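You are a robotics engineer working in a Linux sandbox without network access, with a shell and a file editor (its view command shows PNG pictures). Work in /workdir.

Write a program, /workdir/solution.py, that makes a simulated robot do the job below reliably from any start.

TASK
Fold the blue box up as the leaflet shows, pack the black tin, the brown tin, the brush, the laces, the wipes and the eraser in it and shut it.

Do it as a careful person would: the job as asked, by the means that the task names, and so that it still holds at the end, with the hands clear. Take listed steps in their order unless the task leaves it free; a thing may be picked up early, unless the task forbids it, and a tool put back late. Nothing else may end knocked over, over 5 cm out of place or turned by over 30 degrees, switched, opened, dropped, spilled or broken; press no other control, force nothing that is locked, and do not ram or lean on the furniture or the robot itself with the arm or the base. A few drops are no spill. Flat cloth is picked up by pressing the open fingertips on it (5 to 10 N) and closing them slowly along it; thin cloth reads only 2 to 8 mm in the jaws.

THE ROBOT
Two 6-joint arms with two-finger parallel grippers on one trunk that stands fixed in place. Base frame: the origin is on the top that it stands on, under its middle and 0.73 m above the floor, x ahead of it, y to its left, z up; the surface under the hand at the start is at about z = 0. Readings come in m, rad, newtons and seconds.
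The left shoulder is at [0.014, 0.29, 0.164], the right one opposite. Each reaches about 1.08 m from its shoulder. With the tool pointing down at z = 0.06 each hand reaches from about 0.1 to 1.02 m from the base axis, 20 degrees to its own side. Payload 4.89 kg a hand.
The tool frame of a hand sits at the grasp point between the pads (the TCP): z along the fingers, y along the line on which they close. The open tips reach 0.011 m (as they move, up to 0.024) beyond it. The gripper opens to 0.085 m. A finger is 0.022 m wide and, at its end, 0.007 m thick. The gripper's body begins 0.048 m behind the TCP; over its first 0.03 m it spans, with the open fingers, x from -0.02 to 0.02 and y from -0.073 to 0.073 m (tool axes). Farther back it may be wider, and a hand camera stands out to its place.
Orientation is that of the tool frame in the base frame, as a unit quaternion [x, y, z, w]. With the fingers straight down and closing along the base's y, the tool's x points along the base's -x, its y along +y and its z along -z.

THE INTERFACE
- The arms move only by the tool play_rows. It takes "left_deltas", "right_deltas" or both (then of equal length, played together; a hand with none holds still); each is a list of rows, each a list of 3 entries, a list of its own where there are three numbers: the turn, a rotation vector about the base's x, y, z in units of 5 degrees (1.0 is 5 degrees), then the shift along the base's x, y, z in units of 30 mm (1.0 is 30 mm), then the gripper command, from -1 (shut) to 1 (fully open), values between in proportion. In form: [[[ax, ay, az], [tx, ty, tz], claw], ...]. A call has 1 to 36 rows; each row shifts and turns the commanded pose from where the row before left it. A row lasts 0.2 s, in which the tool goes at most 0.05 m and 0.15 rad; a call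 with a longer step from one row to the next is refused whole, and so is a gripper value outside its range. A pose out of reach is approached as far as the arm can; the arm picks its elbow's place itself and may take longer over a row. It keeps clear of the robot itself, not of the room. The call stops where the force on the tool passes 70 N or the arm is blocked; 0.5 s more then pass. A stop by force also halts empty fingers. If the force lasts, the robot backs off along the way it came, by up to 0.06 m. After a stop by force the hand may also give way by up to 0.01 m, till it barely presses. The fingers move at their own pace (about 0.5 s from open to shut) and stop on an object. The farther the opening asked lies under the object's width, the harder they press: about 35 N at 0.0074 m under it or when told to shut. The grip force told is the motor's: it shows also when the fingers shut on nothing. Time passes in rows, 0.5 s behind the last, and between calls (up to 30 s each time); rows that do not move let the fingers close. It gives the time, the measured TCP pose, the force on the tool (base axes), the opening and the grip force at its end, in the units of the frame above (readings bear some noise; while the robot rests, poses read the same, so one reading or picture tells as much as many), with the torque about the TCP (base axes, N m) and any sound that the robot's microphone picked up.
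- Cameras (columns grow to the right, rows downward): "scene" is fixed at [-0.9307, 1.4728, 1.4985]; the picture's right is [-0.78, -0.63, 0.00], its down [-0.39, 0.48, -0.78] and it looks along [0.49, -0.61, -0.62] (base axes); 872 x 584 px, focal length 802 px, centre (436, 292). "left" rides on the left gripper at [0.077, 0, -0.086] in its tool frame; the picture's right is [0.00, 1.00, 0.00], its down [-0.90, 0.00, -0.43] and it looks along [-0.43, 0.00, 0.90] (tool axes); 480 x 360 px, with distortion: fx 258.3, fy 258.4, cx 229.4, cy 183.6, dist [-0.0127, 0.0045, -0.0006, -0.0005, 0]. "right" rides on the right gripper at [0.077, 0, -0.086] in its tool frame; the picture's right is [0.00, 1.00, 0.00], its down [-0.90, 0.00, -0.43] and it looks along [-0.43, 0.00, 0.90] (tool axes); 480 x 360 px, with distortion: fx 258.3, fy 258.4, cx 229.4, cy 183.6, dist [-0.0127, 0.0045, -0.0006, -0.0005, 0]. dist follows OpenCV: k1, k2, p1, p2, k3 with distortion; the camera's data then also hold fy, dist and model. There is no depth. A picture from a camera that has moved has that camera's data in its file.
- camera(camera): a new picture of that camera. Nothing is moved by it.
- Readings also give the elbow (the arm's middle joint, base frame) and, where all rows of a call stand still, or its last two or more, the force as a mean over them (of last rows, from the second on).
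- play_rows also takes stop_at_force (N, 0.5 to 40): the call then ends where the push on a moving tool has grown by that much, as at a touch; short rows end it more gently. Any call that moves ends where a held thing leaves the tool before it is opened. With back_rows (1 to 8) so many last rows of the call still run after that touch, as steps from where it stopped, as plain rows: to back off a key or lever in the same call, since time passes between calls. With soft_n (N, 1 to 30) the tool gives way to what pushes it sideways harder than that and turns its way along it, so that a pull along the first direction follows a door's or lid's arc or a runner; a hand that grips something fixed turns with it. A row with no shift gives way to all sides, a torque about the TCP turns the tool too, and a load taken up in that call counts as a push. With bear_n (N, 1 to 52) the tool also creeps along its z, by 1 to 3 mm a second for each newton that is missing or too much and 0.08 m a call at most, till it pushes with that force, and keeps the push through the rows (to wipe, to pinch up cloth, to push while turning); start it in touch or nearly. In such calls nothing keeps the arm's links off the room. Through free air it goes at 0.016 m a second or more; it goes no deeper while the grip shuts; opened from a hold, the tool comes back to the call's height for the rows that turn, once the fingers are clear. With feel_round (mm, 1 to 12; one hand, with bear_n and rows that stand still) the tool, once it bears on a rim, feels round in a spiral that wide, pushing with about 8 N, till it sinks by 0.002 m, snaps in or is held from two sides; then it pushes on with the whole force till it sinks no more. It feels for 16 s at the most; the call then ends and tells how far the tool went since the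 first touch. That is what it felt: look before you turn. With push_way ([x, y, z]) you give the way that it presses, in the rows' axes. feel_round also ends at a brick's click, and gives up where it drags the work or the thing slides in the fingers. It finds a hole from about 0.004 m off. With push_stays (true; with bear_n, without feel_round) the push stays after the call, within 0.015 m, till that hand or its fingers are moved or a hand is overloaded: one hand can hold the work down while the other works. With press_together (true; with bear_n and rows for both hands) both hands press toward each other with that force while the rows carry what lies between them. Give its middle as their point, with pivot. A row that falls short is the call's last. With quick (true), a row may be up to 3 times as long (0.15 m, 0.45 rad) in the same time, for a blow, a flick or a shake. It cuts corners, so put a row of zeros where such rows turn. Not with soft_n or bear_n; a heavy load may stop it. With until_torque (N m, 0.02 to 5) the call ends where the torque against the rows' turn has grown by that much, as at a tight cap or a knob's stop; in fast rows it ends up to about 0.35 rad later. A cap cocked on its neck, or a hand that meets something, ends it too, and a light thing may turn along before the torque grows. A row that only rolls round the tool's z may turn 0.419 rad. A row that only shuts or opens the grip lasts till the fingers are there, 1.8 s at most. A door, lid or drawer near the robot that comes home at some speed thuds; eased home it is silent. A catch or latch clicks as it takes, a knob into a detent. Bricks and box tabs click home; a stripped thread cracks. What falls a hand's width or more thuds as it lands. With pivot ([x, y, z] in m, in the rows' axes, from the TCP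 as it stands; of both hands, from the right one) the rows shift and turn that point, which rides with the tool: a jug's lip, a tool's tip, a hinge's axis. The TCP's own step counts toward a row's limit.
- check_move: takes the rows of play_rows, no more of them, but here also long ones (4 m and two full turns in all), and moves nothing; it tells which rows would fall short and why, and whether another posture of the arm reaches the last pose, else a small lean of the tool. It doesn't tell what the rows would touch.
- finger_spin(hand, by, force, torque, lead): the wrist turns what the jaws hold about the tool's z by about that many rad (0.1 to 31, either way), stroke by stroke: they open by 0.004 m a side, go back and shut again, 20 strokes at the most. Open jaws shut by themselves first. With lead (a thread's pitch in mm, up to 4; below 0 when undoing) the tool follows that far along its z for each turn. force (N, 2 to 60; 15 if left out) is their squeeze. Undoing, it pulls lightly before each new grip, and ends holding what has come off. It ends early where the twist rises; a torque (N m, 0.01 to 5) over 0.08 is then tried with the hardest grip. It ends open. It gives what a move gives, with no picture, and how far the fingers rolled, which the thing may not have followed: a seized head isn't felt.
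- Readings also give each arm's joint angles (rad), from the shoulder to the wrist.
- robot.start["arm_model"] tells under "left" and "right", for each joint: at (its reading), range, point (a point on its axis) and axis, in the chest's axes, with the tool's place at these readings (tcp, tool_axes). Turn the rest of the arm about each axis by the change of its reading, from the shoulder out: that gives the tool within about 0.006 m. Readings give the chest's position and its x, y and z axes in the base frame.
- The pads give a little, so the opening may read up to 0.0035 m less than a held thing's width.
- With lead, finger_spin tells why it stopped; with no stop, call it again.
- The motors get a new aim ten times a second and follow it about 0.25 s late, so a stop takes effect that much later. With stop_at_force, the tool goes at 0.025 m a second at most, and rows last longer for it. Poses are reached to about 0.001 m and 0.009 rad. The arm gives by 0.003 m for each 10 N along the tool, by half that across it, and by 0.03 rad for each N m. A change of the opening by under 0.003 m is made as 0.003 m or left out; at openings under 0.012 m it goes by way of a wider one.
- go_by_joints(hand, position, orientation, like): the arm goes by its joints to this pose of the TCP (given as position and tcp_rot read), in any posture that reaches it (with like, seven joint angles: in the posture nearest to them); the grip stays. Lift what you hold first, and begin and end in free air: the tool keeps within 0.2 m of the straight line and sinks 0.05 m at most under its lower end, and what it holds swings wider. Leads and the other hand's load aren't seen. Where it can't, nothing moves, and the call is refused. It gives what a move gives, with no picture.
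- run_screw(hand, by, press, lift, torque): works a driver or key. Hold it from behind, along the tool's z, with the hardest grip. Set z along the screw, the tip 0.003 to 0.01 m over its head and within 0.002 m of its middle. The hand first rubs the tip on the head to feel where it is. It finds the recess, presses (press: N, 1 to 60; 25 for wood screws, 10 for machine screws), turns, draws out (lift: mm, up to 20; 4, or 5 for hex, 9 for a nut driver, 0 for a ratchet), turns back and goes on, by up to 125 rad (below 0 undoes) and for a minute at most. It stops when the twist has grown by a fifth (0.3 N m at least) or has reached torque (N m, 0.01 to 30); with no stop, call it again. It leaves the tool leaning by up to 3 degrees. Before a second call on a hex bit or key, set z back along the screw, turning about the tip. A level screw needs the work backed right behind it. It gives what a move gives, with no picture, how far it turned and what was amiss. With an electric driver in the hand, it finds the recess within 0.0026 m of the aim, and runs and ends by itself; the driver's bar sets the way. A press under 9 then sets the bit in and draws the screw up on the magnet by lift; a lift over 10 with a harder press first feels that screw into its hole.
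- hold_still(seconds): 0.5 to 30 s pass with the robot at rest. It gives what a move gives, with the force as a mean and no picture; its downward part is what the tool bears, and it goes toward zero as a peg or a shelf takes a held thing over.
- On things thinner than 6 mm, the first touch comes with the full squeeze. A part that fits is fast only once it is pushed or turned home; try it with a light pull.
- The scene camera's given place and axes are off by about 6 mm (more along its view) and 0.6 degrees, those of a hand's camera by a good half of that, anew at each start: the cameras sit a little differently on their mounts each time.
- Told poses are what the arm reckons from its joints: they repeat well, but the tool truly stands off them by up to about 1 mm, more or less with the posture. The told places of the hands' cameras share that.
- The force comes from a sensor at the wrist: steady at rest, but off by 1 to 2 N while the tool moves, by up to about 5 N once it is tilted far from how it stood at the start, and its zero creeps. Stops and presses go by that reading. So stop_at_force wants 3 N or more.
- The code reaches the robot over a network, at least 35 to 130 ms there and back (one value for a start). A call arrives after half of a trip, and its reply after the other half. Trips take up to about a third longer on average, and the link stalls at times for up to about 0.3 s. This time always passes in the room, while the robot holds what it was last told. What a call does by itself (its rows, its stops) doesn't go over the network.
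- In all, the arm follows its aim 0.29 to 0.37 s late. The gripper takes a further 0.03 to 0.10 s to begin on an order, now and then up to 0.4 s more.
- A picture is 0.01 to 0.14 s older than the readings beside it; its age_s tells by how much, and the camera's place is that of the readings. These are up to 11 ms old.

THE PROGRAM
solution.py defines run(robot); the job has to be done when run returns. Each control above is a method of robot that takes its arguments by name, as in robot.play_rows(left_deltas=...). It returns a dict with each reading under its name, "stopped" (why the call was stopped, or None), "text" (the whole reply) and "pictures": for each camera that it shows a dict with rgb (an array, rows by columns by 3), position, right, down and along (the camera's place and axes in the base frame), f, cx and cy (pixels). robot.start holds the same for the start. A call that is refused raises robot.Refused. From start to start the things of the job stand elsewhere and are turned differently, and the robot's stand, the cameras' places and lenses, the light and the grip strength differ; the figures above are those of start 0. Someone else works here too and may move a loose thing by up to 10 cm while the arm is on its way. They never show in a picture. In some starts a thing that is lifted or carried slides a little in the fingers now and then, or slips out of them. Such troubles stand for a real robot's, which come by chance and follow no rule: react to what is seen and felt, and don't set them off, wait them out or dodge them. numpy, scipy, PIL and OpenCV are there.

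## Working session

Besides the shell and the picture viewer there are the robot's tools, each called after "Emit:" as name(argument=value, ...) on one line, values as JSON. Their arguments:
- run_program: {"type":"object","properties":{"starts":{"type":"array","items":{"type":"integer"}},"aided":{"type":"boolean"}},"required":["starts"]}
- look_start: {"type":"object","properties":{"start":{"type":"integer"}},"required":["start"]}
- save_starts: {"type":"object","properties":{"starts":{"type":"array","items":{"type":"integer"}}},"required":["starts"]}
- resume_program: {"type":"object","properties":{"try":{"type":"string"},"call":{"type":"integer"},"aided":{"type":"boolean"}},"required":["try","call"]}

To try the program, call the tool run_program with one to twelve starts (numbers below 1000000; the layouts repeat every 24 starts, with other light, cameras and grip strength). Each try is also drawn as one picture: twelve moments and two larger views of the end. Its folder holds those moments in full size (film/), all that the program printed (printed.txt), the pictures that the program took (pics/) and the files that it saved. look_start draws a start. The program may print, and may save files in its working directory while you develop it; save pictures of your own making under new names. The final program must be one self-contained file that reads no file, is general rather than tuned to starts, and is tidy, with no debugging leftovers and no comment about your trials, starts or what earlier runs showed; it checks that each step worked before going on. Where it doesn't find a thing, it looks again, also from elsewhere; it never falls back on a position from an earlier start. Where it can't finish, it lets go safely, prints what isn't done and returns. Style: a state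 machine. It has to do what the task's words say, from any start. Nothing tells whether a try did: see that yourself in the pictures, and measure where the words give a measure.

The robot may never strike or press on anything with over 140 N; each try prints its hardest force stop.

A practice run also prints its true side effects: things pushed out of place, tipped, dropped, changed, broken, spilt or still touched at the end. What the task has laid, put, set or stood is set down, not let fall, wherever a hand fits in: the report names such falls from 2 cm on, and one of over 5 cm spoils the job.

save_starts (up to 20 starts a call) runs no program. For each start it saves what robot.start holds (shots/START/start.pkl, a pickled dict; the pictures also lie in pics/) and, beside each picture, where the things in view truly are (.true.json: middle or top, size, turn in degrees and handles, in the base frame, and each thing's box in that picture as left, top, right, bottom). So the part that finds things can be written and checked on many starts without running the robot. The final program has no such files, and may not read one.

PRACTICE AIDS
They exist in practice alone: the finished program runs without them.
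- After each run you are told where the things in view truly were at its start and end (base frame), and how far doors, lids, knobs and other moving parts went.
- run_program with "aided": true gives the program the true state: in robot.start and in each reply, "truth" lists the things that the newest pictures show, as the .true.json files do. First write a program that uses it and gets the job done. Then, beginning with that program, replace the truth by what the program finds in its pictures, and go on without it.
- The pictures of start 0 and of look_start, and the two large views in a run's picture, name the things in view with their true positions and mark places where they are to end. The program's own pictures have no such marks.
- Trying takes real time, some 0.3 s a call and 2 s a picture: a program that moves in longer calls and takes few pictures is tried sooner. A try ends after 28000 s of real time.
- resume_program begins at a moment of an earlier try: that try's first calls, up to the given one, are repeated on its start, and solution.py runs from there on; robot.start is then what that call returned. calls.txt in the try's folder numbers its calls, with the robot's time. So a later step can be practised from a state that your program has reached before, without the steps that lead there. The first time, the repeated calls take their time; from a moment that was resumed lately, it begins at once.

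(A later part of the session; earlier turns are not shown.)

```bash
cd /workdir && sed -n 400,700p src/d_plans.py
```

```text
        poses = [pose, pose.shifted(UP * 0.03), pose.shifted(UP * HOVER)]
        return room.least_gap([{"B": p} for p in poses], floor)

    def into(self, slot):
        """The ways round in which the item can be set into a slot from this grasp."""
        kind = self.kind
        if abs(self.lean) > 24 or not kind.round and (self.twist % 180 != 0) != kind.by_ends:
            return []
        return [slot.frame(0.0, 0.0, flip - self.twist * kind.round) for flip in (0, 180)]


def grasps(kind):
    """All ways to hold an item, the plainest first."""
    twists = range(0, 360, 30) if kind.round else (0, 180, 90, 270) if kind.length < 0.07 else (0, 180)
    leans = [0] + [sign * lean for lean in (12, 24, 34, 42) for sign in (1, -1)]
    return [Grasp(kind, twist, lean, play) for lean in leans for play in (0.024, 0.014) for twist in twists]


def try_slot(rig, box, grasp, flip):
    pose = grasp.pose(grasp.into(box.frame(*astuple(grasp.kind.slot)))[flip], CARD)
    rig.go(B=[pose, pose.shifted(UP * HOVER)])


def packings(kind):
    return [partial(try_slot, grasp=Grasp(kind, 90 * kind.by_ends), flip=flip) for flip in (0, 1)]


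def inside_gap(box, kind, place):
    """How far an item stays within the part of the floor that the lid's flaps leave free."""
    return -block_distance(box.local(kind.rim(place)), (-0.098, -0.07, -1.0), (0.098, 0.081, 1.0)).max()


def is_packed(room, name):
    return room.carton.angle("wall top") > 60 and inside_gap(room.carton.place, KINDS[name], room.items[name]) > -0.003


def free_slot(room, name):
    """An item's slot in the box, or the nearest one that has room, or else one on top of the others."""
    kind, box, others = KINDS[name], room.carton.place, Room(items=room.without(name).items)
    reach = (kind.length if kind.by_ends else kind.width) / 2 + 0.014

    def gap_of(slot, _):
        hand = slot.frame(0.0, 0.0, 90 * kind.by_ends)
        fingers = [hand.at(x, y, 0.01) for x in (-FINGER_HALF, 0.0, FINGER_HALF) for y in (-reach, reach)]
        return min(inside_gap(box, kind, slot), others.distance(np.r_[kind.rim(slot), fingers]).min())

    usual = box.frame(*astuple(kind.slot))
    slots = itertools.product(np.arange(-0.08, 0.081, 0.004), np.arange(-0.056, 0.065, 0.004), (0.0, 90.0))
    slot, gap = best_of([usual] + sorted((box.frame(*slot) for slot in slots), key=usual.apart), gap_of, 0.004)
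    return slot if gap > 0.001 else box.frame(0.0, 0.005, kind.slot.yaw)


def packing_gap(room, grasp, slot, floor):
    """The hand's clearance in the box. The balls overstate its knuckles there."""
    return grasp.setting_gap(room.but(items={}), slot, CARD, floor - 0.007) + 0.007


def packing(room, name):
    """The grasp and the slot for packing an item from where it lies; None where there is no room for that."""
    def gap_of(choice, floor):
        grasp, slot = choice
        gap = grasp.taking_gap(room.without(name), room.items[name], max(floor, LEAST))
        return gap if gap <= max(floor, LEAST) else min(gap, packing_gap(room, grasp, slot, floor))

    slot = free_slot(room, name)
    choices = [(grasp, way) for grasp in grasps(KINDS[name]) for way in grasp.into(slot)]
    choice, gap = best_of(room.varied(choices), gap_of, 0.006)
    return choice if gap > LEAST else None


def when_packing(room, course, name):
    """The room as it will be when an item's turn comes."""
    box = course[name].place
    before = itertools.takewhile(lambda earlier: earlier != name, KINDS)
    return room.but(carton=course[name]).having({n: box.frame(*astuple(KINDS[n].slot)) for n in before})


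def table_reach(room):
    """How far ahead there is sure to be table, by the things that stand on it."""
    reaches = [room.carton.rim()[:, 0].max()] + [place.x + 0.015 for place in room.items.values()]
    return max(reaches + [0.45 if room.leaflet and room.leaflet.x > 0.2 else 0.0])


def parking(room, name, sweep, course, far):
    """The grasp and the spot, short of x = far, for setting an item aside; None where there is none."""
    kind, others, then = KINDS[name], room.without(name), when_packing(room, course, name).without(name)
    gaps = {grasp: grasp.taking_gap(others, room.items[name], LEAST) for grasp in room.varied(grasps(kind))}
    takes = [grasp for grasp, gap in gaps.items() if gap > max(LEAST, min(0.007, max(gaps.values()) - 0.002))]
    slot = free_slot(then, name)
    packs = [grasp for grasp in (Grasp(kind, 90 * kind.by_ends + flip, lean) for lean in (0, 12, -12) for flip in (0, 180))
             if any(packing_gap(then, grasp, way, 0.005) > 0.005 for way in grasp.into(slot))]
    spots = itertools.product(np.arange(0.02, far, 0.015), np.arange(-0.54, 0.3, 0.015), (0, 90, 45, -45))
    for spot in sorted((Place(*spot) for spot in spots), key=partial(PARK.apart, lever=0.01)) if takes else ():
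        rim = kind.rim(spot)
        if rim[:, 0].max() > far or sweep.distance(rim).min() < 0.02 or others.distance(rim).min() < 0.032:
            continue
        if any(grasp.taking_gap(then, spot, ENOUGH) > ENOUGH for grasp in packs):
            for grasp, goal in itertools.product(takes[:8], (spot, spot.frame(0.0, 0.0, 180))):
                if grasp.setting_gap(others, goal, 0.0, ENOUGH) > ENOUGH:
                    return grasp, goal
    return None


def nudge(rig, _, start, stroke):
    """Push an item along the table with the shut fingers."""
    rig.approach(B=start.backed(0.05))
    rig.go(B=start, step=0.01, guard=8)
    rig.go(B=start.shifted(stroke), step=0.008, guard=15)
    rig.go(B=[start.shifted(0.9 * stroke), start.shifted(0.9 * stroke).backed(0.06)], step=0.02)


def nudging(room, name, far):
    """A push that takes an item to where the hand can grasp it, and that spot; None where there is none."""
    kind, place, others = KINDS[name], room.items[name], room.without(name)

    def lying_gap(spot):
        rim = kind.rim(spot)
        card = np.linalg.norm(rim[:, None, :2] - room.carton.rim()[:, :2], axis=2).min()
        return min(others.distance(rim).min(), robot_distance(rim).min(), card, far - spot.x, spot.x - TABLE_BACK)

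    for length, angle in itertools.product((0.04, 0.07, 0.1, 0.13, 0.16), range(0, 360, 30 if kind.round else 90)):
        way = place.way(angle)
        spot = place.frame(*arc(length, angle))
        if (min(lying_gap(place.toward(spot, part)) for part in np.linspace(0.2, 1, 5)) < min(ENOUGH, lying_gap(place))
                or not any(grasp.taking_gap(others, spot, ENOUGH) > ENOUGH for grasp in grasps(kind))):
            continue
        half = (kind.width if angle % 180 else kind.length) / 2
        leans = [heading(toward) * lean for lean in (15, 30, 42) for toward in range(0, 360, 30)]
        starts = [unwound("B", Pose(place.at(0, 0, 0.012) - (half + back) * way, place.yaw + angle + twist, lean))
                  for lean in leans for back in (0.02, 0.03) for twist in (0, 180, 90, 270)]

        def gap_of(start, floor):
            gap = room.least_gap([{"B": start}, {"B": start.backed(0.02)}], floor) + 0.003
            work = partial(nudge, start=start, stroke=(length + 0.008) * way)
            return gap if gap <= floor else min(gap, others.least_gap(rehearse(work, None), floor))

        start, gap = best_of(room.varied(starts), gap_of, 0.008)
        if gap > 0.005:
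            return partial(nudge, start=start, stroke=(length + 0.008) * way), spot
    return None


def neighbours(room, names):
    """The other loose items that lie close to the named ones, the closest first."""
    apart = {name: min(place.apart(room.items[n], 0.0) for n in names)
             for name, place in room.items.items() if name not in names and not is_packed(room, name)}
    return sorted((name for name in apart if apart[name] < 0.16), key=apart.get)


def in_the_way(room, sweep, course):
    """The loose items that lie where the work will pass, or that cannot be packed from where they lie."""
    return [name for name, kind in KINDS.items() if name in course and not is_packed(room, name) and (
        sweep.distance(kind.rim(room.items[name])).min() < 0.012 or not packing(when_packing(room, course, name), name))]


# ---------------------------------------------------------------------------------------------
# The order of the work, and where on the table each step is done.


@dataclass(frozen=True)
class Step:
    """A piece of work: its variants, a good place for the box, the angles that it leaves (first that
    which shows that it worked), and whether the hands keep off the walls that already stand."""
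    variants: list
    place: Place
    angles: dict = field(default_factory=dict)
    aloof: bool = False

    def choice(self, room, carton):
        walls = carton.bent(dict.fromkeys(self.angles, 0.0)) if self.aloof else None
        return choose(room.but(carton=walls), self.variants, carton.place)


MIDDLE, WINGS, FRONT = Place(0.2, 0.015, 8.0), Place(0.2, -0.06, 15.0), Place(0.22, -0.09, 0.0)
STEPS = {
    "far side": Step(side_folds("far side"), Place(0.14, 0.13, 5.0), {"far side": 79}, aloof=True),
    "near side": Step(side_folds("near side"), Place(0.2, 0.135, 10.0), {"near side": 79}, aloof=True),
    "far back ear": Step(ear_folds(1, 1), MIDDLE, {"far back ear": 87}),
    "far front ear": Step(ear_folds(1, -1), MIDDLE, {"far front ear": 87}),
    "near back ear": Step(ear_folds(-1, 1), MIDDLE, {"near back ear": 87}),
    "near front ear": Step(ear_folds(-1, -1), MIDDLE, {"near front ear": 87}),
    "inner wall": Step(inner_wall_folds(), MIDDLE, {"inner wall": 56, "wall top": 2}, aloof=True),
    "front wall": Step(front_works(raise_front_wall), MIDDLE, {"front wall": 50, "wall top": 2, "inner wall": 25}),
    "tabs": Step(front_works(lock_front_wall), MIDDLE,
                 {"front wall": 90, "wall top": 90, "inner wall": 90, "far side": 89, "near side": 89}),
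    "far wing": Step(wing_folds("far wing", -0.025), WINGS, {"far wing": 91}, aloof=True),
    "near wing": Step(wing_folds("near wing", 0.025), WINGS, {"near wing": 91}, aloof=True),
    "flap": Step(flap_folds(), FRONT, {"flap": 58}, aloof=True),
    **{name: Step(packings(kind), FRONT) for name, kind in KINDS.items()},
    "lid": Step([partial(shut_lid, tilt=tilt) for tilt in (0, 6, 12)], FRONT, {"lid": 92, "back wall": 88, "flap": 88}),
}


def choose(room, variants, box):
    """The variant of a piece of work that has room at the box's place, and its clearance."""
    return best_of(room.varied(variants), lambda work, floor: room.least_gap(rehearse(work, box), floor), ENOUGH)


def steps_gap(room, carton, names, floor=-1.0):
    """The clearance for some steps, all done where the box lies."""
    least = 1.0
    for name in names:
        angles = STEPS[name].angles
        for part in (0.25, 1.0):
            rim = carton.bent({panel: (1 - part) * carton.angle(panel) + part * angles[panel] for panel in angles}).rim()
            rim = rim[rim[:, 2] > 0.012]
            least = min([least, *room.distance(rim), *robot_distance(rim)])
        if least > floor:
            least = min(least, STEPS[name].choice(room, carton)[1])
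        if least <= floor:
            break
        carton = carton.bent(angles)
    return least


def slide_gap(room, carton, goal):
    """The clearance for sliding the box to a place; it may stay as close to things as it starts."""
    gaps = [room.carton_gap(carton.moved(carton.place.toward(goal, part))) for part in np.linspace(0, 1, 6)]
    return min(min(gaps) + max(0.0, ENOUGH - gaps[0]), gaps[-1], choose(room, drags(carton, goal), carton.place)[1])


def workplace(room, carton, names):
    """A place for some steps that the box can be slid to."""
    def gap_of(place, floor):
        gap = steps_gap(room, carton.moved(place), names, floor)
        return gap if gap <= floor or place == carton.place else min(gap, slide_gap(room, carton, place))

    near = STEPS[names[0]].place
    shifts = itertools.product((0, 0.01, -0.01, 0.02, -0.02, 0.035), (0, 0.015, -0.015, 0.03, -0.03), (0, 4, -4))
    places = sorted((Place(near.x + x, near.y + y, near.yaw + yaw) for x, y, yaw in shifts), key=near.apart)
    return best_of([carton.place] + places, gap_of, ENOUGH)[0]


def itinerary(leaflet, carton, names):
    """For each step in its order, the box as it is to lie before that step.

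    A flat blank gives no hold, so the first panel is turned up where the blank lies.
    """
    room, names, course, settled = Room(leaflet), list(names), {}, None
    if not drags(carton, carton.place):
        first, _ = best_of([name for name in ("far side", "inner wall") if name in names],
                           lambda name, floor: steps_gap(room, carton, [name], floor), ENOUGH)
        names.sort(key=lambda name: name != first)
    for index, name in enumerate(names):
        if STEPS[name].place != settled and drags(carton, carton.place):
            settled = STEPS[name].place
            carton = carton.moved(workplace(room, carton, [n for n in names[index:] if STEPS[n].place == settled]))
        course[name] = carton
        carton = carton.bent(STEPS[name].angles)
    return course


class Sweep:
    """The part of the table that the box and the hands will pass over."""

    def __init__(self, leaflet, carton, course):
        self.grid, room = Grid((-0.2, -0.7), (0.7, 0.7), 0.005), Room(leaflet)
        free = np.ones(self.grid.xy.shape[:2], np.uint8)
        for name, before in course.items():
            if before.place != carton.place:
                drag, _ = choose(room, drags(carton, before.place), carton.place)
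                self.mark(free, drag, carton, carton.moved(before.place))
            self.mark(free, STEPS[name].choice(room, before)[0], before)
            carton = before.bent(STEPS[name].angles)
        self.map = cv2.distanceTransform(free, cv2.DIST_L2, 5) * self.grid.cell

    def mark(self, free, work, *cartons):
        moments = rehearse(work, cartons[0].place)
        balls = np.concatenate([hand_balls(pose) for poses in moments for pose in poses.values()])
        low = balls[balls[:, 2] - balls[:, 3] < 0.035]
        points = [low[:, :3] + low[:, 3:] * heading(angle) for angle in range(0, 360, 45)]
        cells = self.grid.cells(np.concatenate(points + [carton.rim() for carton in cartons]))
        cv2.fillConvexPoly(free, cv2.convexHull(np.int32(np.round(cells))), 0)

    def distance(self, points):
        return sample(self.map, self.grid.cells(points))
```

```bash
cd /workdir && cat src/e_sight.py
```

```text
# ---------------------------------------------------------------------------------------------
# Sight, with the two hand cameras.

LEAST_SHOWN = {"red": 0.45, "green": 0.45, "white": 0.55, "metal": 0.25, "wood": 0.38}
COLOURS = list(LEAST_SHOWN)
TINS = ("black tin", "brown tin")


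def robot_balls(aim, hand):
    """Balls that cover what a hand's camera can see of the robot."""
    pose = aim[hand]
    half = pose.width / 2
    finger = [(s * (half + 0.006), h, 0.0135) for s in (-1, 1) for h in (0.001, 0.01, 0.02, 0.032, 0.044)]
    finger += [(s * (a * half + b), h, r) for s in (-1, 1) for a, b, h, r in (
        (0.9, 0.018, 0.052, 0.018), (0.7, 0.032, 0.064, 0.019), (0.5, 0.043, 0.075, 0.02), (0.3, 0.052, 0.087, 0.022),
        (0.3, 0.016, 0.07, 0.02))]
    own = [(*(pose.tcp + pose.axes @ (0, y, pose.lever[2] - h)), r) for y, h, r in finger]
    fixed = [(ARM_BASE[0], s * ARM_BASE[1], z, r) for s in (-1, 1)
             for z, r in ((0.0, 0.079), (0.04, 0.075), (0.1, 0.07), (0.16, 0.07))]
    fixed += [(0, 0, 0.02, 0.056), (0, 0, 0.06, 0.04)] + [(x, 0, 0.1, 0.036) for x in np.arange(-0.11, 0.06, 0.027)]
    fixed += [(0, 0, z, 0.021) for z in np.arange(0.12, 0.5, 0.025)]
    arms = [arm_balls(h, aim[h])[0] + (0, 0, 0, 0.017) for h in "AB"]
    return np.concatenate([own, fixed, hand_balls(aim[other(hand)]), arms[0][:16], arms[1][:16],
                           arms["AB".index(other(hand))][16:]])


class View:
    """A picture, and the place that it was taken from.

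    mount is the camera's error on its mount: a shift (m) and a turn (degrees) in its own axes.
    """

    def __init__(self, picture, mirror, hand, mount, balls):
        self.hand, self.mount = hand, mount
        self.rgb = cv2.GaussianBlur(np.asarray(picture["rgb"], np.float32), (0, 0), 0.6)
        self.position = mirror @ picture["position"]
        self.axes = mirror @ np.array([picture["right"], picture["down"], picture["along"]]).T
        self.focal = np.array([picture["f"], picture.get("fy", picture["f"])])
        self.centre = np.array([picture["cx"], picture["cy"]])
        self.dist = picture.get("dist", np.zeros(5))
        self.clear = self.unhidden(balls)

    def unhidden(self, balls):
        rows, columns = self.rgb.shape[:2]
        pixels = np.stack(np.meshgrid(np.arange(1, columns, 3), np.arange(1, rows, 3)), axis=-1)
        rays = np.concatenate([(pixels - self.centre) / self.focal, np.ones((*pixels.shape[:2], 1))], axis=-1)
        rays /= np.linalg.norm(rays, axis=-1, keepdims=True)
        centres = (balls[:, :3] - self.position) @ self.axes
        tangents = np.sqrt(np.maximum((centres ** 2).sum(axis=1) - balls[:, 3] ** 2, 1e-9))
        clear = (rays @ centres.T < tangents).all(axis=-1).astype(np.float32)
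        clear = cv2.resize(clear, (columns, rows), interpolation=cv2.INTER_NEAREST)
        return cv2.erode(clear, np.ones((5, 5)), borderValue=0)

    def past(self, carton):
        """The same view, without what the box's walls hide of things on the table."""
        view = copy.copy(self)
        view.clear = self.clear.copy()
        for name in PANELS:
            corners = carton.corners(name)
            if corners[:, 2].max() > 0.03:
                pixels = self.project(np.maximum(corners, (-1.0, -1.0, 0.03)))
                cv2.fillPoly(view.clear, [np.int32(np.round(pixels))], 0.0)
        return view

    def project(self, points):
        """Pixels of points; those behind the camera come to lie far outside the picture."""
        local = ((points - self.position) @ self.axes - self.mount[:3]) @ rotation(self.mount[3:])
        depth = np.maximum(local[..., 2], 1e-3)
        x, y = local[..., 0] / depth, local[..., 1] / depth
        k1, k2, p1, p2, k3 = self.dist
        r2 = np.minimum(x * x + y * y, 1.6)
        gain = 1 + r2 * (k1 + r2 * (k2 + r2 * k3))
        near = r2 < 1.6
        u = x * gain + near * (2 * p1 * x * y + p2 * (r2 + 2 * x * x))
        v = y * gain + near * (2 * p2 * x * y + p1 * (r2 + 2 * y * y))
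        return np.clip(np.stack([u, v], axis=-1) * self.focal + self.centre, -2e4, 2e4)

    def cast(self, points, z=0.0):
        """Where points seem to lie on a level plane."""
        rays = points - self.position
        return self.position + rays * ((z - self.position[2]) / np.minimum(rays[..., 2:], -0.02))

    @cached_property
    def colours(self):
        """For each colour that matters, how much each pixel has it, from 0 to 1."""
        red, green, blue = cv2.split(self.rgb)
        warm, purple = contrast(red, blue), contrast(red, green) + contrast(blue, green)
        found = {"blue": ramp(-warm, 0.08, 0.2) * ramp(contrast(blue, green), 0.03, 0.09),
                 "red": ramp(purple, 0.05, 0.13) * ramp(warm, 0.05, 0.12), "green": ramp(-purple, 0.16, 0.24)}
        plain = (1 - found["blue"]) * (1 - found["red"]) * (1 - found["green"])
        found["white"] = plain * ramp(-warm, -0.19, -0.13) * ramp(green, 90, 140)
        found["wood"] = plain * ramp(warm, 0.06, 0.16) * ramp(green, 50, 80)
        found["metal"] = plain
        return found

    @cached_property
    def slopes(self):
        return edge_tensor(self.rgb)


def contrast(a, b):
    return (a - b) / (a + b + 12)


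def edge_tensor(rgb):
    """How fast the colour changes at each pixel: the squares along columns and rows, and their product."""
    tone = np.sqrt(rgb + 10)
    du, dv = (cv2.Sobel(tone, -1, *way, scale=1 / 8) for way in ((1, 0), (0, 1)))
    return np.stack([(du * du).sum(axis=-1), (dv * dv).sum(axis=-1), (du * dv).sum(axis=-1)], axis=-1)


def ramp(value, low, high):
    return np.clip((value - low) / (high - low), 0, 1).astype(np.float32)


def sample(image, pixels):
    """An image's values at pixels (any shape with a last axis of two); 0 outside."""
    grid = np.asarray(pixels, np.float32)
    values = cv2.remap(image, grid if grid.ndim == 3 else grid[:, None], None, cv2.INTER_LINEAR)
    return values if grid.ndim == 3 else values[:, 0]


class Grid:
    """Square cells over a part of the table: x down the rows, y along the columns."""

    def __init__(self, low, high, cell):
        self.low, self.cell = np.array(low), cell
        self.xy = np.stack(np.meshgrid(*(np.arange(a, b, cell) for a, b in zip(low, high)), indexing="ij"), axis=-1)

    def points(self, z):
        return np.concatenate([self.xy, np.full((*self.xy.shape[:2], 1), z)], axis=-1)

    def cells(self, points):
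        """The columns and rows of points."""
        return (points[..., 1::-1] - self.low[::-1]) / self.cell

    def stamp(self, polygons, radius):
        """A square image, of a radius in m, of polygons given about its middle."""
        half = math.ceil(radius / self.cell)
        image = np.zeros((2 * half + 1, 2 * half + 1), np.uint8)
        for polygon in polygons:
            cv2.fillPoly(image, [np.int32(np.round((np.array(polygon)[:, 1::-1] / self.cell + half) * 16))], 1, shift=4)
        return image.astype(np.float32)

    def peak(self, score):
        index = np.unravel_index(np.argmax(score), score.shape)
        return float(score[index]), self.xy[index]


def match(image, stamp):
    return cv2.filter2D(image, -1, stamp, borderType=cv2.BORDER_CONSTANT)


def find_carton(views, carton, turns, reach):
    """Roughly where the box lies, within a reach of the given one and turned by one of the turns."""
    middle = np.array([carton.place.x, carton.place.y])
    grid = Grid(middle - reach - 0.42, middle + reach + 0.42, 0.006)
    signs = []
    for view in views:
        pixels = view.project(grid.points(CARD))
        signs.append((2 * sample(view.colours["blue"], pixels) - 1) * sample(view.clear, pixels))
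    within = np.abs(grid.xy - middle).max(axis=-1) <= reach
    best = (-np.inf, None)
    for by in turns:
        turned = carton.moved(replace(carton.place, yaw=carton.place.yaw + by))
        score = 0.0
        for view, sign in zip(views, signs):
            shape = grid.stamp([view.cast(turned.corners(name), CARD)[:, :2] - middle for name in PANELS], 0.42)
            score = score + match(sign, 2 * shape - cv2.dilate(shape, np.ones((9, 9))))
        value, (x, y) = grid.peak(np.where(within, score, -np.inf))
        best = max(best, (value, Place(x, y, turned.place.yaw)), key=lambda pair: pair[0])
    return carton.moved(best[1])


def silhouette(view, carton):
    """An image of the card's faces as a camera should see them, and each panel's face height."""
    image = np.zeros(view.clear.shape, np.uint8)
    faces = {}
    for name, (axes, origin) in carton.frames.items():
        faces[name] = CARD if (view.position - origin) @ axes[:, 2] > 0 else 0.0
        for z in {faces[name], CARD / 2}:
            cv2.fillPoly(image, [np.int32(np.round(view.project(carton.corners(name, z)) * 16))], 1, shift=4)
    return image.astype(np.float32), faces


def outline_marks(name, spacing=0.005):
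    """Points along a panel's outline in its flat coordinates, and the outward normals there."""
    outline = np.array(PANELS[name].outline)
    following = np.roll(outline, -1, axis=0)
    sense = np.sign((outline[:, 0] * following[:, 1] - outline[:, 1] * following[:, 0]).sum())
    marks = []
    for a, b in zip(outline, following):
        length = np.linalg.norm(b - a)
        if length > 0.012:
            normal = sense * np.array([b[1] - a[1], a[0] - b[0]]) / length
            marks += [(*(a + (b - a) * t / length), *normal)
                      for t in np.linspace(0.004, length - 0.004, round(length / spacing))]
    return np.array(marks)


MARKS = {name: outline_marks(name) for name in PANELS}


def mark_pixels(view, carton, faces, shift=(0.0, 0.0)):
    """Pixels of all outline marks, shifted along their normals and their tangents."""
    points = []
    for name, marks in MARKS.items():
        axes, origin = carton.frames[name]
        flat = marks[:, :2] + shift[0] * marks[:, 2:] + shift[1] * marks[:, :1:-1] * (-1, 1)
        points.append(np.c_[flat, np.full(len(flat), faces[name])] @ axes.T + origin)
    return view.project(np.concatenate(points))


def mark_lines(view, carton, faces):
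    """Pixels of all outline marks, and the outline's outward normals there."""
    pixels = mark_pixels(view, carton, faces)
    tangents = mark_pixels(view, carton, faces, (0.0, 0.001)) - pixels
    normals = tangents[:, ::-1] * (1, -1) / (np.linalg.norm(tangents, axis=1, keepdims=True) + 1e-9)
    inward = ((mark_pixels(view, carton, faces, (0.001, 0.0)) - pixels) * normals).sum(axis=1) < 0
    return pixels, np.where(inward[:, None], -normals, normals)


def card_edges(view, carton, search):
    """Where the card's edge is seen, within search pixels of the marks on its silhouette.

    Gives the panels' faces, and for the marks: which were looked for, which were found, the edge's
    pixels and its normals.
    """
    image, faces = silhouette(view, carton)
    pixels, normals = mark_lines(view, carton, faces)
    offsets = np.arange(-search - 3, search + 3.1, 0.5)
    lines = pixels[:, None] + offsets[:, None] * normals[:, None]
    model = sample(image, lines)
    sought = ((sample(view.clear, lines).min(axis=1) > 0.5) & (model[:, (offsets > 2.4) & (offsets < 6)].max(axis=1) < 0.5)
              & (model[:, (offsets < -0.9) & (offsets > -4)].min(axis=1) > 0.5))
    tint, blue = sample(view.rgb[..., 2] - view.rgb[..., 0], lines), sample(view.colours["blue"], lines)
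    fall = tint[:, 4:-8] - tint[:, 8:-4]
    edge = (blue[:, 2:-10] > 0.6) & (blue[:, 10:-2] < 0.3)
    at = np.clip(np.argmax(fall * edge / (1 + np.abs(offsets[6:-6]) / (2 * search)), axis=1), 1, fall.shape[1] - 2)
    every = np.arange(len(at))
    before, top, after = fall[every, at - 1], fall[every, at], fall[every, at + 1]
    fine = np.clip(0.5 * (before - after) / np.minimum(before - 2 * top + after, -1e-3), -1, 1)
    found = sought & edge[every, at] & (top > 12)
    return faces, sought, found, pixels + (offsets[6 + at] + 0.5 * fine)[:, None] * normals, normals


def fit_carton(views, carton, loose=(), calibrate=False):
    """Fit the box's place, the loose panels' angles and, if asked, the cameras' mounts to the views.

    Gives the box and the share of its outline that is seen where it should be.
    """
    mounts = list({view.hand: view.mount for view in views}.values()) if calibrate else []
    start = np.r_[carton.place.x, carton.place.y, carton.place.yaw, [carton.angle(name) for name in loose],
                  *mounts]
    spread = np.r_[0.03, 0.03, 10.0, [3.0] * len(loose), ([0.003] * 3 + [0.35] * 3) * len(mounts)]

    def apply(values):
        for mount, part in zip(mounts, values[3 + len(loose):].reshape(-1, 6)):
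            mount[:] = part
        return carton.moved(Place(*values[:3])).bent(dict(zip(loose, values[3:])))

    values = start.copy()
    for search in (12, 8, 5, 3, 3):
        edges = [card_edges(view, apply(values), search) for view in views]

        def misses(trial):
            model = apply(trial)
            return np.concatenate([((mark_pixels(view, model, faces) - seen) * normals).sum(axis=1)[found]
                                   for view, (faces, _, found, seen, normals) in zip(views, edges)])

        miss = misses(values)
        slopes = np.array([(misses(values + 0.01 * row) - miss) / 0.01 for row in np.diag(spread)]).T
        step = np.zeros(len(values))
        for scale in np.geomspace(search, max(0.5, search / 6), 5):
            weights = 0.5 / (1 + ((miss + slopes @ step) / scale) ** 2) ** 2
            step = -np.linalg.solve(slopes.T * weights @ slopes + np.eye(len(values)),
                                    slopes.T * weights @ miss + (values - start) / spread)
        values = values + step * spread
    fitting = (np.abs(misses(values)) < 1.5).sum()
    return apply(values), fitting / max(40, sum(sought.sum() for _, sought, *_ in edges))


def panel_angle(views, carton, name):
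    """How far a panel is turned up: the angle at which its edges show best and the box covers what is blue."""
    chosen = np.concatenate([np.full(len(marks), panel == name) for panel, marks in MARKS.items()])
    middles = dict.fromkeys(PANELS, CARD / 2)

    def fitness(angle):
        model, seen, sought, wrong = carton.bent({name: angle}), 0.0, 20.0, 0.0
        for view in views:
            pixels, normals = (part[chosen] for part in mark_lines(view, model, middles))
            lines = pixels[:, None] + np.array([-3.5, -0.8, 0.0, 0.8, 3.5])[:, None] * normals[:, None]
            blue, clear = sample(view.colours["blue"], lines), sample(view.clear, lines).min(axis=1) > 0.5
            seen += (clear * np.maximum(blue[:, ::4].max(axis=1) - blue[:, 1:4].min(axis=1), 0)).sum()
            sought += clear.sum()
            wrong += (view.clear * np.abs(silhouette(view, model)[0] - view.colours["blue"])).sum()
        return seen / sought - wrong / 1500

    angles = np.arange(-8.0, 121.0, 2.0)
    return float(angles[2 + np.argmax(np.convolve([fitness(angle) for angle in angles], (1, 2, 3, 2, 1), "valid"))])


class TopView:
    """The views blended on the plane of the items' tops: edges by direction, and colours."""

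    def __init__(self, views, grid):
        self.grid = grid
        seen, edges, colours = 0.0, 0.0, {}
        for view in views:
            pixels = view.project(grid.points(0.02))
            clear = cv2.erode(sample(view.clear, pixels), np.ones((3, 3)))
            yy, xx, xy = cv2.split(edge_tensor(cv2.GaussianBlur(sample(view.rgb, pixels), (0, 0), 0.7)))
            edges = edges + np.array([xx - yy, 2 * xy]) * clear / (xx + yy + 0.12)
            seen = seen + clear
            for name, image in view.colours.items():
                colours[name] = colours.get(name, 0.0) + sample(image, pixels) * clear
        self.edges = np.float32(edges / np.maximum(seen + 0.3, 1.3) * 1.3)
        self.colours = {name: image / np.maximum(seen, 0.5) for name, image in colours.items()}

    def guesses(self, kind, allowed, count=3):
        """The likeliest places of an item among the allowed cells."""
        grid, (points, normals) = self.grid, kind.marks
        radius = kind.length / 2 + 0.008
        turns = [0] if kind.round else range(-90, 90, 6)
        scores = []
        for yaw in turns:
            outline, ways = points @ turn(yaw).T, normals @ turn(yaw).T
            inside = grid.stamp([0.85 * outline], radius)
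            stamps = np.zeros((2, *inside.shape), np.float32)
            rows, columns = np.round(outline[:, :2].T / grid.cell).astype(int) + len(inside) // 2
            np.add.at(stamps, (0, rows, columns), ways[:, 0] ** 2 - ways[:, 1] ** 2)
            np.add.at(stamps, (1, rows, columns), 2 * ways[:, 0] * ways[:, 1])
            edge = sum(map(match, self.edges, stamps)) / len(points)
            scores.append(edge * match(self.colours[kind.colour], inside / inside.sum()))
        score, places = np.max(scores, axis=0) * allowed, []
        for _ in range(count):
            index = np.unravel_index(np.argmax(score), score.shape)
            places.append(Place(*grid.xy[index], turns[np.argmax([s[index] for s in scores])]))
            score = score * (np.linalg.norm(grid.xy - grid.xy[index], axis=-1) > 0.008)
        return places


def item_edges(view, kind, places):
    """How clearly the marks of an item's outline show at each place (rows of x, y, yaw), and which are in view."""
    points, normals = kind.marks
    turns = np.array([turn(yaw) for yaw in places[:, 2]])
    points = np.einsum("pij,mj->pmi", turns, points) + (places * (1, 1, 0) + UP * kind.height)[:, None]
    normals = np.einsum("pij,mj->pmi", turns, normals)
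    seen = sample(view.clear, view.project(points)) > 0.5
    if kind.round:
        ring, inner, outer = (np.sqrt(sample(view.rgb, view.project(points + by * normals)).mean(axis=-1) + 10)
                              for by in (0.0, -0.0025, 0.0025))
        return seen * np.maximum(ring - (inner + outer) / 2, 0), seen

    def across(marks):
        pixels = view.project(marks)
        u, v = np.moveaxis(view.project(marks + 0.001 * np.cross(UP, normals)) - pixels, -1, 0)
        uu, vv, uv = np.moveaxis(sample(view.slopes, pixels), -1, 0)
        return np.sqrt(np.abs(v * v * uu + u * u * vv - 2 * u * v * uv) / (u * u + v * v + 1e-9))

    facing = ((view.position - points) * normals).sum(axis=-1) > 0
    return seen * (across(points) + 0.5 * facing * across(points * (1, 1, 0))), seen


def fit_item(views, kind, place):
    """Fit an item's place to the views. Gives the place, and how well its outline shows there, from 0 to 1."""
    best = np.array([place.x, place.y, place.yaw])
    spins = [0] if kind.round else [0, -1, 1]
    pattern = np.array(list(itertools.product((0, -1, 1, -2, 2), (0, -1, 1, -2, 2), spins)), float)
    for size in (0.0015, 0.0007, 0.0004):
        places = best + pattern * (size, size, size * 1500)
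        strength, seen = np.array([item_edges(view, kind, places) for view in views]).swapaxes(0, 1)
        index = np.argmax((strength / (strength + 1.5)).sum(axis=(0, 2)))
        best = places[index]
    shown = (strength / (strength + 0.3)).sum(axis=0)[index] / np.maximum(seen.sum(axis=0)[index], 1)
    return Place(*best), float(np.sort(shown)[:len(shown) // 2].mean())


def rated(views, top, kind, guess):
    """How well an item's outline and colour show near a guess, and the place that fits best."""
    place, shown = fit_item(views, kind, guess)
    inside = place.at(0, 0) + 0.7 * kind.marks[0] @ turn(place.yaw).T
    colour = sample(top.colours[kind.colour], top.grid.cells(inside)).mean()
    return shown * min(1.0, colour / 0.75), place


def warmth(views, place):
    """How brown a tin's label is, in the view with the least glare."""
    kind, most = KINDS[TINS[0]], -1.0
    points = place.at(0.0, 0.0, kind.height) + np.concatenate([part * kind.marks[0] for part in (0.3, 0.55, 0.75)])
    for view in views:
        pixels = view.project(points)
        if sample(view.clear, pixels).min() > 0.5:
            red, _, blue = np.median(sample(view.rgb, pixels), axis=0)
            most = max(most, contrast(red, blue))
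    return most


def find_items(views, room, names, low, high, strictness=1.0):
    """The places of those named items that are seen between two corners, clear of the room's other things."""
    views = [view.past(room.carton) for view in views]
    grid = Grid(np.subtract(low, 0.05), np.add(high, 0.05), 0.0025)
    top = TopView(views, grid)
    within = ((grid.xy > low) & (grid.xy < high)).all(axis=-1)
    others = {name: place for name, place in room.items.items() if name not in names}
    found = {}
    for name in sorted(names, key=lambda name: COLOURS.index(KINDS[name].colour)):
        kind = KINDS[name]
        free = Room(room.leaflet, None, {**others, **found}).distance(grid.points(0.01).reshape(-1, 3)) > 0.01
        guesses = top.guesses(kind, within & free.reshape(within.shape))
        score, place = max((rated(views, top, kind, guess) for guess in guesses), key=lambda fit: fit[0])
        if score > strictness * LEAST_SHOWN[kind.colour]:
            found[name] = place
    if set(TINS) <= set(names):
        tins = sorted((found.pop(name) for name in TINS if name in found), key=partial(warmth, views))
        lone_brown = len(tins) == 1 and warmth(views, tins[0]) > 0.165
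        found.update(zip(TINS[::-1] if lone_brown else TINS, tins))
    return found


def find_leaflet(views):
    """The leaflet's place, by the white line of its foot; None where there is none."""
    grid = Grid((-0.35, -0.45), (0.7, 0.7), 0.003)
    paper, seen = 0.0, 0.0
    for view in views:
        pixels = view.project(grid.points(0.0))
        paper = paper + sample(view.colours["white"] * view.clear, pixels)
        seen = seen + sample(view.clear, pixels)
    paper = (2 * paper - seen) / np.maximum(seen, 1.0)
    best = (0.3, None)
    for yaw in itertools.chain(range(-30, 31), range(150, 211)):
        def strip(near, half):
            return grid.stamp([np.array([(near, -half, 0), (0.008, -half, 0), (0.008, half, 0), (near, half, 0)])
                               @ turn(yaw).T], 0.25)
        foot, about = strip(0.0015, LEAFLET_HALF), strip(-0.008, LEAFLET_HALF + 0.025)
        behind = (grid.xy[..., 0] < 0.1) == (yaw > 90)
        value, (x, y) = grid.peak(match(paper, (2 * foot - about) / about.sum()) * behind)
        best = max(best, (value, Place(x, y, yaw)), key=lambda pair: pair[0])
    return best[1]
```

```bash
cd /workdir && cat src/f_cell.py src/g_job.py
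```

```text
# ---------------------------------------------------------------------------------------------
# Moving about, looking and carrying.

TABLE = (-0.05, -0.58), (0.53, 0.45)
SURVEY = [("A", (0.13, 0.2), -90, 0.4, 10), ("B", (0.2, -0.15), 90, 0.42, 10), ("A", (0.27, 0.17), -180, 0.44, 5),
          ("B", (0.25, -0.38), 90, 0.46, 20), ("B", (0.15, 0.1), 0, 0.42, 25), ("B", (0.2, 0.05), 180, 0.4, 0)]
SEARCH = [("B", (0.33, -0.38), 90, 0.33), ("B", (0.16, -0.2), 0, 0.33), ("B", (0.36, -0.12), 0, 0.33),
          ("B", (0.03, -0.2), 90, 0.33), ("B", (0.24, -0.48), 45, 0.33)]


class Cell(Rig):
    """The robot among the things on the table."""

    def __init__(self, robot):
        super().__init__(robot)
        self.room = Room()
        self.mounts = {hand: np.zeros(6) for hand in "AB"}
        self.doubted = False

    def doubt(self, condition, complaint):
        """Complain of what a glance shows, unless a closer look has just been taken on its account."""
        self.doubted = not condition and not self.doubted
        self.require(not self.doubted, complaint)

    def is_at(self, hand, pose):
        now = self.aim[hand]
        return (np.linalg.norm(now.tcp - pose.tcp) < 0.005 and np.abs(now.axes - pose.axes).max() < 0.03
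                and now.width == pose.width)

    def travel(self, hand, goal, make_way=True):
        """Take a hand through free air to a pose."""
        if self.is_at(hand, goal):
            return
        room, start = self.room, self.aim[hand].like(goal)
        still = self.aim[other(hand)]

        def gap_of(way, floor):
            steps = self.steps({hand: way}, 0.025, 12.0)
            return room.least_gap(steps[::3] + steps[1::3] + steps[2::3], floor, still)

        enough = min(0.012, room.gap(still, **{hand: start}), max(room.gap(still, **{hand: goal}), LEAST)) - 0.002
        ways = list(routes(hand, start, goal))
        for _ in range(4):
            way, gap = best_of(ways, gap_of, enough)
            if gap < min(enough - 0.004, LEAST):
                break
            if self.allows(hand, way):
                self.go(**{hand: way}, rest=1, carrying=room.load is not None)
                return self.sync(hand)
            ways = [w for w in ways if w is not way]
        if not make_way:
            raise NoWay(f"the {self.side[hand]} hand finds no free way")
        self.step_aside(other(hand), self.steps({hand: ways[0]}, 0.05, 30.0), make_way=False)
        self.travel(hand, goal, make_way=False)

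    def step_aside(self, hand, moments, make_way=True):
        """Take a hand to a rest that leaves room for the other hand's poses."""
        def gap_of(rest, _):
            return min(self.room.gap(poses[other(hand)], **{hand: rest}) for poses in moments)

        rests = [rest.but(width=self.aim[hand].width) for rest in RESTS[hand]]
        self.travel(hand, best_of(rests, gap_of, 0.03)[0], make_way)

    def approach(self, **poses):
        """Bring the hands to where a piece of work begins, and see that the box has stayed."""
        order = sorted(poses, key=lambda hand: -self.room.gap(self.aim[other(hand)], **{hand: poses[hand]}))
        for hands in (order, order[::-1], order):
            with suppress(NoWay):
                for hand in hands:
                    self.travel(hand, poses[hand])
            if all(self.is_at(hand, pose) for hand, pose in poses.items()):
                return self.glance(order)
        raise Trouble("the hands are in each other's way")

    def glance(self, hands):
        expected = self.room.carton
        carton, share = fit_carton([self.picture(hand) for hand in hands], expected)
        self.doubt(share > 0.35 and carton.place.apart(expected.place) < 0.011, "the box seems to have moved")

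    def perform(self, work, gap):
        """Do a piece of work on the box."""
        box = self.room.carton.place
        self.require(gap > 0, "the hands have no room")
        moments = rehearse(work, box)
        for hand in "AB":
            if hand not in moments[-1]:
                self.step_aside(hand, moments)
        self.sounds = ""
        work(self, box)

    def picture(self, hand, level=0.0):
        """A view from where a hand is, of things that lie on a level."""
        picture = self.robot.camera(camera=self.side[hand])["pictures"][self.side[hand]]
        view = View(picture, self.mirror, hand, self.mounts[hand], robot_balls(self.aim, hand))
        view.position -= level * UP
        return view

    def look(self, hand, target, yaw, height, tilt=10.0):
        """A view of a point on the table, from about a direction and a height."""
        poses = [sighting(hand, (target[0] + x, target[1] + y), yaw + by, height + up, tilt + more)
                 for by in (0, 30, -30, 60, -60, 90, -90) for up in (0.0, 0.08)
                 for x, y in ((0, 0), (0.04, 0), (0, -0.05), (0, 0.05), (0.04, -0.1), (0.04, 0.1)) for more in (0, 14, -14)]
        pose, _ = best_of(poses, lambda pose, _: min(self.room.gap(**{hand: pose}), sight_gap(hand, pose, target)), 0.02)
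        self.step_aside(other(hand), [{hand: pose}])
        self.travel(hand, pose)
        return self.picture(hand)

    def survey(self):
        """Find the box, the leaflet and the items, and the cameras' errors along the way."""
        self.go(**{hand: self.aim[hand].at_height(0.38) for hand in "AB"})
        self.go(A=sighting("A", (0.22, 0.2), 0, 0.52, 22), B=sighting("B", (0.22, -0.2), 0, 0.52, 22), rest=1)
        for _ in range(2):
            views = [self.picture(hand) for hand in "AB"]
            carton = find_carton(views, Carton(Place(0.2, 0.0, 0.0)), range(-180, 180, 4), 0.36)
            if abs(carton.place.yaw) <= 90:
                break
            self.set_sides(not self.mirrored)
        self.room = Room(carton=carton)
        views += [self.look(*sight) for sight in SURVEY]
        carton, share = fit_carton(views, carton, calibrate=True)
        self.require(share > 0.5, "the box is not found")
        self.room = Room(find_leaflet(views), carton)
        self.room = self.room.having(find_items(views, self.room, KINDS, (-0.05, -0.5), (0.52, 0.14)))

    def search(self, names):
        """Find items: where they were last seen, or else in views of the whole table."""
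        known = {name: place for name, place in self.room.items.items() if name in names}
        self.room, views, retry = self.room.without(*names), [], self.room.retry
        for name, place in known.items():
            views.append(self.look("B", (place.x, place.y), 90 - 40 * (retry % 3), 0.27))
            seen = self.find_near(views[-1], name, place)
            self.room = self.room.having({name: seen} if seen else {})
        missing = [name for name in names if name not in self.room.items]
        if missing:
            above = ("B", self.room.carton.place.at(0, 0), 90, 0.33)
            views += [self.look(hand, target, yaw - 30 * (retry % 3), *rest) for hand, target, yaw, *rest in SURVEY + SEARCH + [above]]
            self.room = self.room.having(find_items(views, self.room, missing, *TABLE, 1 - 0.08 * retry))
        self.require(set(names) <= set(self.room.items), "an item is not found")

    def see_box(self, expected, panel="floor", height=0.33):
        """Look at the box from both ends, with a panel well in view, and note where it lies. Gives the views."""
        box, hinge = expected.place, PANELS[panel].hinge[1]
        self.note_box(expected)
        views = [self.look("A", box.at(0.0, max(0.12, hinge - 0.04)), box.yaw - 90, height),
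                 self.look("B", box.at(0.0, min(-0.03, hinge + 0.02)), box.yaw + 90, height)]
        carton, share = fit_carton(views, expected, [name for name in ("far side", "near side") if expected.angle(name) > 60])
        if share < 0.5:
            carton = max((carton, share), fit_carton(views, find_carton(views, expected, range(-60, 61, 4), 0.13)),
                         key=lambda fit: fit[1])[0]
        self.note_box(carton)
        return views

    def note_box(self, carton):
        """Note the box's place; what lies in it has gone along."""
        old, new = self.room.carton.place, carton.place
        inside = {name: new.frame(*old.local(place.at(0, 0))[:2], place.yaw - old.yaw)
                  for name, place in self.room.items.items() if is_packed(self.room, name)}
        self.room = self.room.but(carton=carton).having(inside)

    def find_near(self, view, name, place):
        """Where an item lies that is expected at a place; None if it is not there."""
        middle = np.array([place.x, place.y])
        seen = find_items([view], self.room, [name], middle - 0.03, middle + 0.03, 0.7).get(name)
        return seen and replace(seen, yaw=place.yaw + (0.0 if KINDS[name].round else wrap(seen.yaw - place.yaw, 180)))

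    def see_item(self, name, place):
        """Look for an item from where hand B hovers over it."""
        return self.find_near(self.picture("B", self.room.without(name).level(KINDS[name], place)), name, place)

    def holds(self):
        grasp = self.room.load
        return grasp is not None and abs(self.opening("B") - grasp.span + 0.001) < 0.005

    def take(self, name, grasp):
        """Pick an item up; gives where it lay."""
        place = self.room.items[name]
        self.travel("B", grasp.around(place).backed(HOVER))
        seen = self.see_item(name, place)
        stayed = bool(seen) and seen.apart(place, 0.03) < 0.012
        self.doubt(stayed, f"the {name} seems to have moved")
        place = seen if stayed else place
        around = grasp.around(place).shifted(UP * self.room.without(name).level(grasp.kind, place))
        self.require(self.allows("B", [around]), f"the {name} is out of reach")
        self.go(B=around.backed(0.03))
        self.sync("B")
        self.go(B=around, step=0.005, guard=8)
        self.grip("B", grasp.span - 0.012)
        self.room = self.room.but(load=grasp)
        self.require(self.holds(), f"the {name} is not in the fingers")
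        self.room = self.room.without(name)
        self.go(B=self.aim["B"].shifted(UP * 0.04), step=0.02, carrying=True)
        return place

    def put(self, name, place):
        """Set the carried item down, and see where it lies."""
        grasp = self.room.load
        level = self.room.level(grasp.kind, place)
        down = grasp.pose(place, level).opened(self.aim["B"].width)
        self.travel("B", down.shifted(UP * (0.07 if level else 0.04)))
        self.require(self.holds(), f"the {name} has slipped out")
        try:
            self.go(B=down, step=0.005, guard=6, carrying=True)
        except Bump:
            self.require(self.measured("B").point[2] - down.point[2] < 0.008, f"something lies under the {name}")
        self.grip("B", grasp.span + 0.005)
        self.room = self.room.but(load=None).having({name: place})
        self.go(B=self.aim["B"].shifted(UP * HOVER), step=0.02, rest=1)
        seen = self.see_item(name, place)
        self.require(seen, f"the {name} is not seen where it was set down")
        self.room = self.room.having({name: seen})

    def carry(self, name, grasp, goal):
        """Take an item to a place; if it cannot be set down there, it goes back."""
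        start = self.room.items[name]
        self.step_aside("A", [{"B": grasp.pose(start.toward(goal, part), HOVER)} for part in np.linspace(0, 1, 5)])
        start = self.take(name, grasp)
        try:
            self.put(name, goal)
        except Trouble:
            if self.holds():
                self.go(B=self.aim["B"].at_height(ABOVE), carrying=True)
                self.put(name, start)
            raise

    def push(self, name, work, spot):
        """Push an item to about a spot, and see where it has gone."""
        self.perform(work, ENOUGH)
        self.room = self.room.having({name: spot})
        self.search([name])

    def let_go_all(self):
        """Set down what is carried, loosen the fingers and take the hands up."""
        play = 0.012 if self.room.load else 0.05
        if self.holds():
            with suppress(Trouble):
                self.go(B=self.aim["B"].at_height(0.004), step=0.005, guard=6)
        self.room = self.room.but(load=None)
        self.wait(0.5)
        self.sync("A", "B")
        for hand in "AB":
            with suppress(Trouble):
                if self.opening(hand) > self.aim[hand].width + 0.001:
                    self.grip(hand, min(OPEN, self.opening(hand) + play))
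                back = self.aim[hand].backed(0.03)
                if back.point[2] < 0.17:
                    self.go(**{hand: [back, back.at_height(max(back.point[2], 0.14))]}, step=0.015)


# ---------------------------------------------------------------------------------------------
# The job.

State = Enum("State", "SURVEY FIND PLAN DECIDE PARK SLIDE FOLD CHECK PACK RECOVER LEAVE GIVE_UP DONE")
TRIES = 6


class Job:
    """The state machine. Each state is the method of its name, and gives the next state."""

    def __init__(self, robot):
        self.cell = Cell(robot)
        self.left = list(STEPS)
        self.course, self.sweep, self.far = {}, None, 0.0
        self.subject, self.failed = None, None
        self.failures, self.shifts = Counter(), Counter()

    def run(self):
        state = State.SURVEY
        while state is not State.DONE:
            try:
                state = getattr(self, state.name.lower())()
            except (Trouble, self.cell.robot.Refused) as trouble:
                print(f"{state.name.lower()} ({self.subject or 'start'}): {trouble}")
                self.failed = state
                self.failures[self.subject] += 1
                self.turn_to(self.subject)
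                if state is State.GIVE_UP:
                    return
                state = State.RECOVER if self.failures[self.subject] < TRIES else State.GIVE_UP

    def turn_to(self, subject):
        self.subject = subject
        self.cell.room = self.cell.room.but(retry=self.failures[subject])

    def survey(self):
        self.cell.survey()
        return State.FIND

    def find(self):
        """Look again for the items whose place is not known."""
        self.cell.search([name for name in KINDS if name not in self.cell.room.items])
        return State.PLAN

    def plan(self):
        room = self.cell.room
        self.course = itinerary(room.leaflet, room.carton, self.left)
        self.left = list(self.course)
        self.sweep = Sweep(room.leaflet, room.carton, self.course)
        self.far = self.far or table_reach(room)
        return State.DECIDE

    def decide(self):
        if not self.left:
            return State.LEAVE
        self.turn_to(self.left[0])
        room, goal = self.cell.room, self.course[self.subject].place
        if in_the_way(room, self.sweep, self.course):
            return State.PARK
        if room.carton.place.apart(goal) > 0.012 and drags(room.carton, goal):
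            return State.SLIDE
        return State.PACK if self.subject in KINDS else State.FOLD

    def park(self):
        """Set an item aside. One that cannot be grasped is pushed to where it can, or its neighbours make room."""
        cell, names = self.cell, in_the_way(self.cell.room, self.sweep, self.course)
        carrying = partial(parking, sweep=self.sweep, course=self.course), cell.carry
        for (plan, act), candidates in ((carrying, names), ((nudging, cell.push), names), (carrying, neighbours(cell.room, names))):
            for name in candidates:
                self.turn_to(name)
                choice = self.shifts[name] < 2 * TRIES and plan(cell.room, name, far=self.far)
                if choice:
                    self.shifts[name] += 1
                    act(name, *choice)
                    return State.DECIDE
        self.turn_to(names[0])
        raise Trouble("there is no way to set it aside")

    def slide(self):
        cell, goal = self.cell, self.course[self.subject].place
        carton = cell.room.carton
        cell.perform(*choose(cell.room.but(carton=None), drags(carton, goal), carton.place))
        cell.see_box(carton.moved(goal))
        cell.require(cell.room.carton.place.apart(goal) < 0.012, "the box did not follow")
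        return State.DECIDE

    def fold(self):
        room = self.cell.room
        self.cell.perform(*STEPS[self.subject].choice(room.without(*(n for n in KINDS if n not in self.left)), room.carton))
        return State.CHECK

    def check(self):
        self.cell.require(self.is_folded(), "the fold has not stayed")
        return self.done()

    def is_folded(self):
        """Look whether the fold in hand stands, and note how the box is bent."""
        cell, angles = self.cell, STEPS[self.subject].angles
        before, panel = cell.room.carton, next(iter(angles))
        views = cell.see_box(before.bent(angles), panel)
        seen = panel_angle(views, cell.room.carton, panel)
        if seen > angles[panel] - 11 - 2 * cell.room.retry:
            return True
        cell.note_box(fit_carton(views, before.moved(cell.room.carton.place).bent({panel: max(seen, 0.0)}))[0])
        return False

    def pack(self):
        cell, name = self.cell, self.subject
        if not is_packed(cell.room, name):
            choice = packing(cell.room, name)
            cell.require(choice, "the hand has no room")
            cell.carry(name, *choice)
        cell.require(is_packed(cell.room, name), "it lies askew")
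        return self.done()

    def done(self):
        self.left.remove(self.subject)
        del self.course[self.subject]
        return State.DECIDE

    def recover(self):
        cell = self.cell
        cell.let_go_all()
        if not self.far:
            return State.SURVEY
        if self.failed is State.FOLD and self.is_folded():
            self.done()
        cell.see_box(cell.room.carton, height=0.4)
        cell.search([name for name in KINDS if name in self.left])
        return State.PLAN

    def leave(self):
        for hand in "BA":
            self.cell.step_aside(hand, [{other(hand): RESTS[other(hand)][0]}])
        print("The box is folded, packed and shut.")
        return State.DONE

    def give_up(self):
        print("Not done:", ", ".join(self.left) or "taking the hands clear")
        self.cell.let_go_all()
        return State.DONE


def run(robot):
    Job(robot).run()
```

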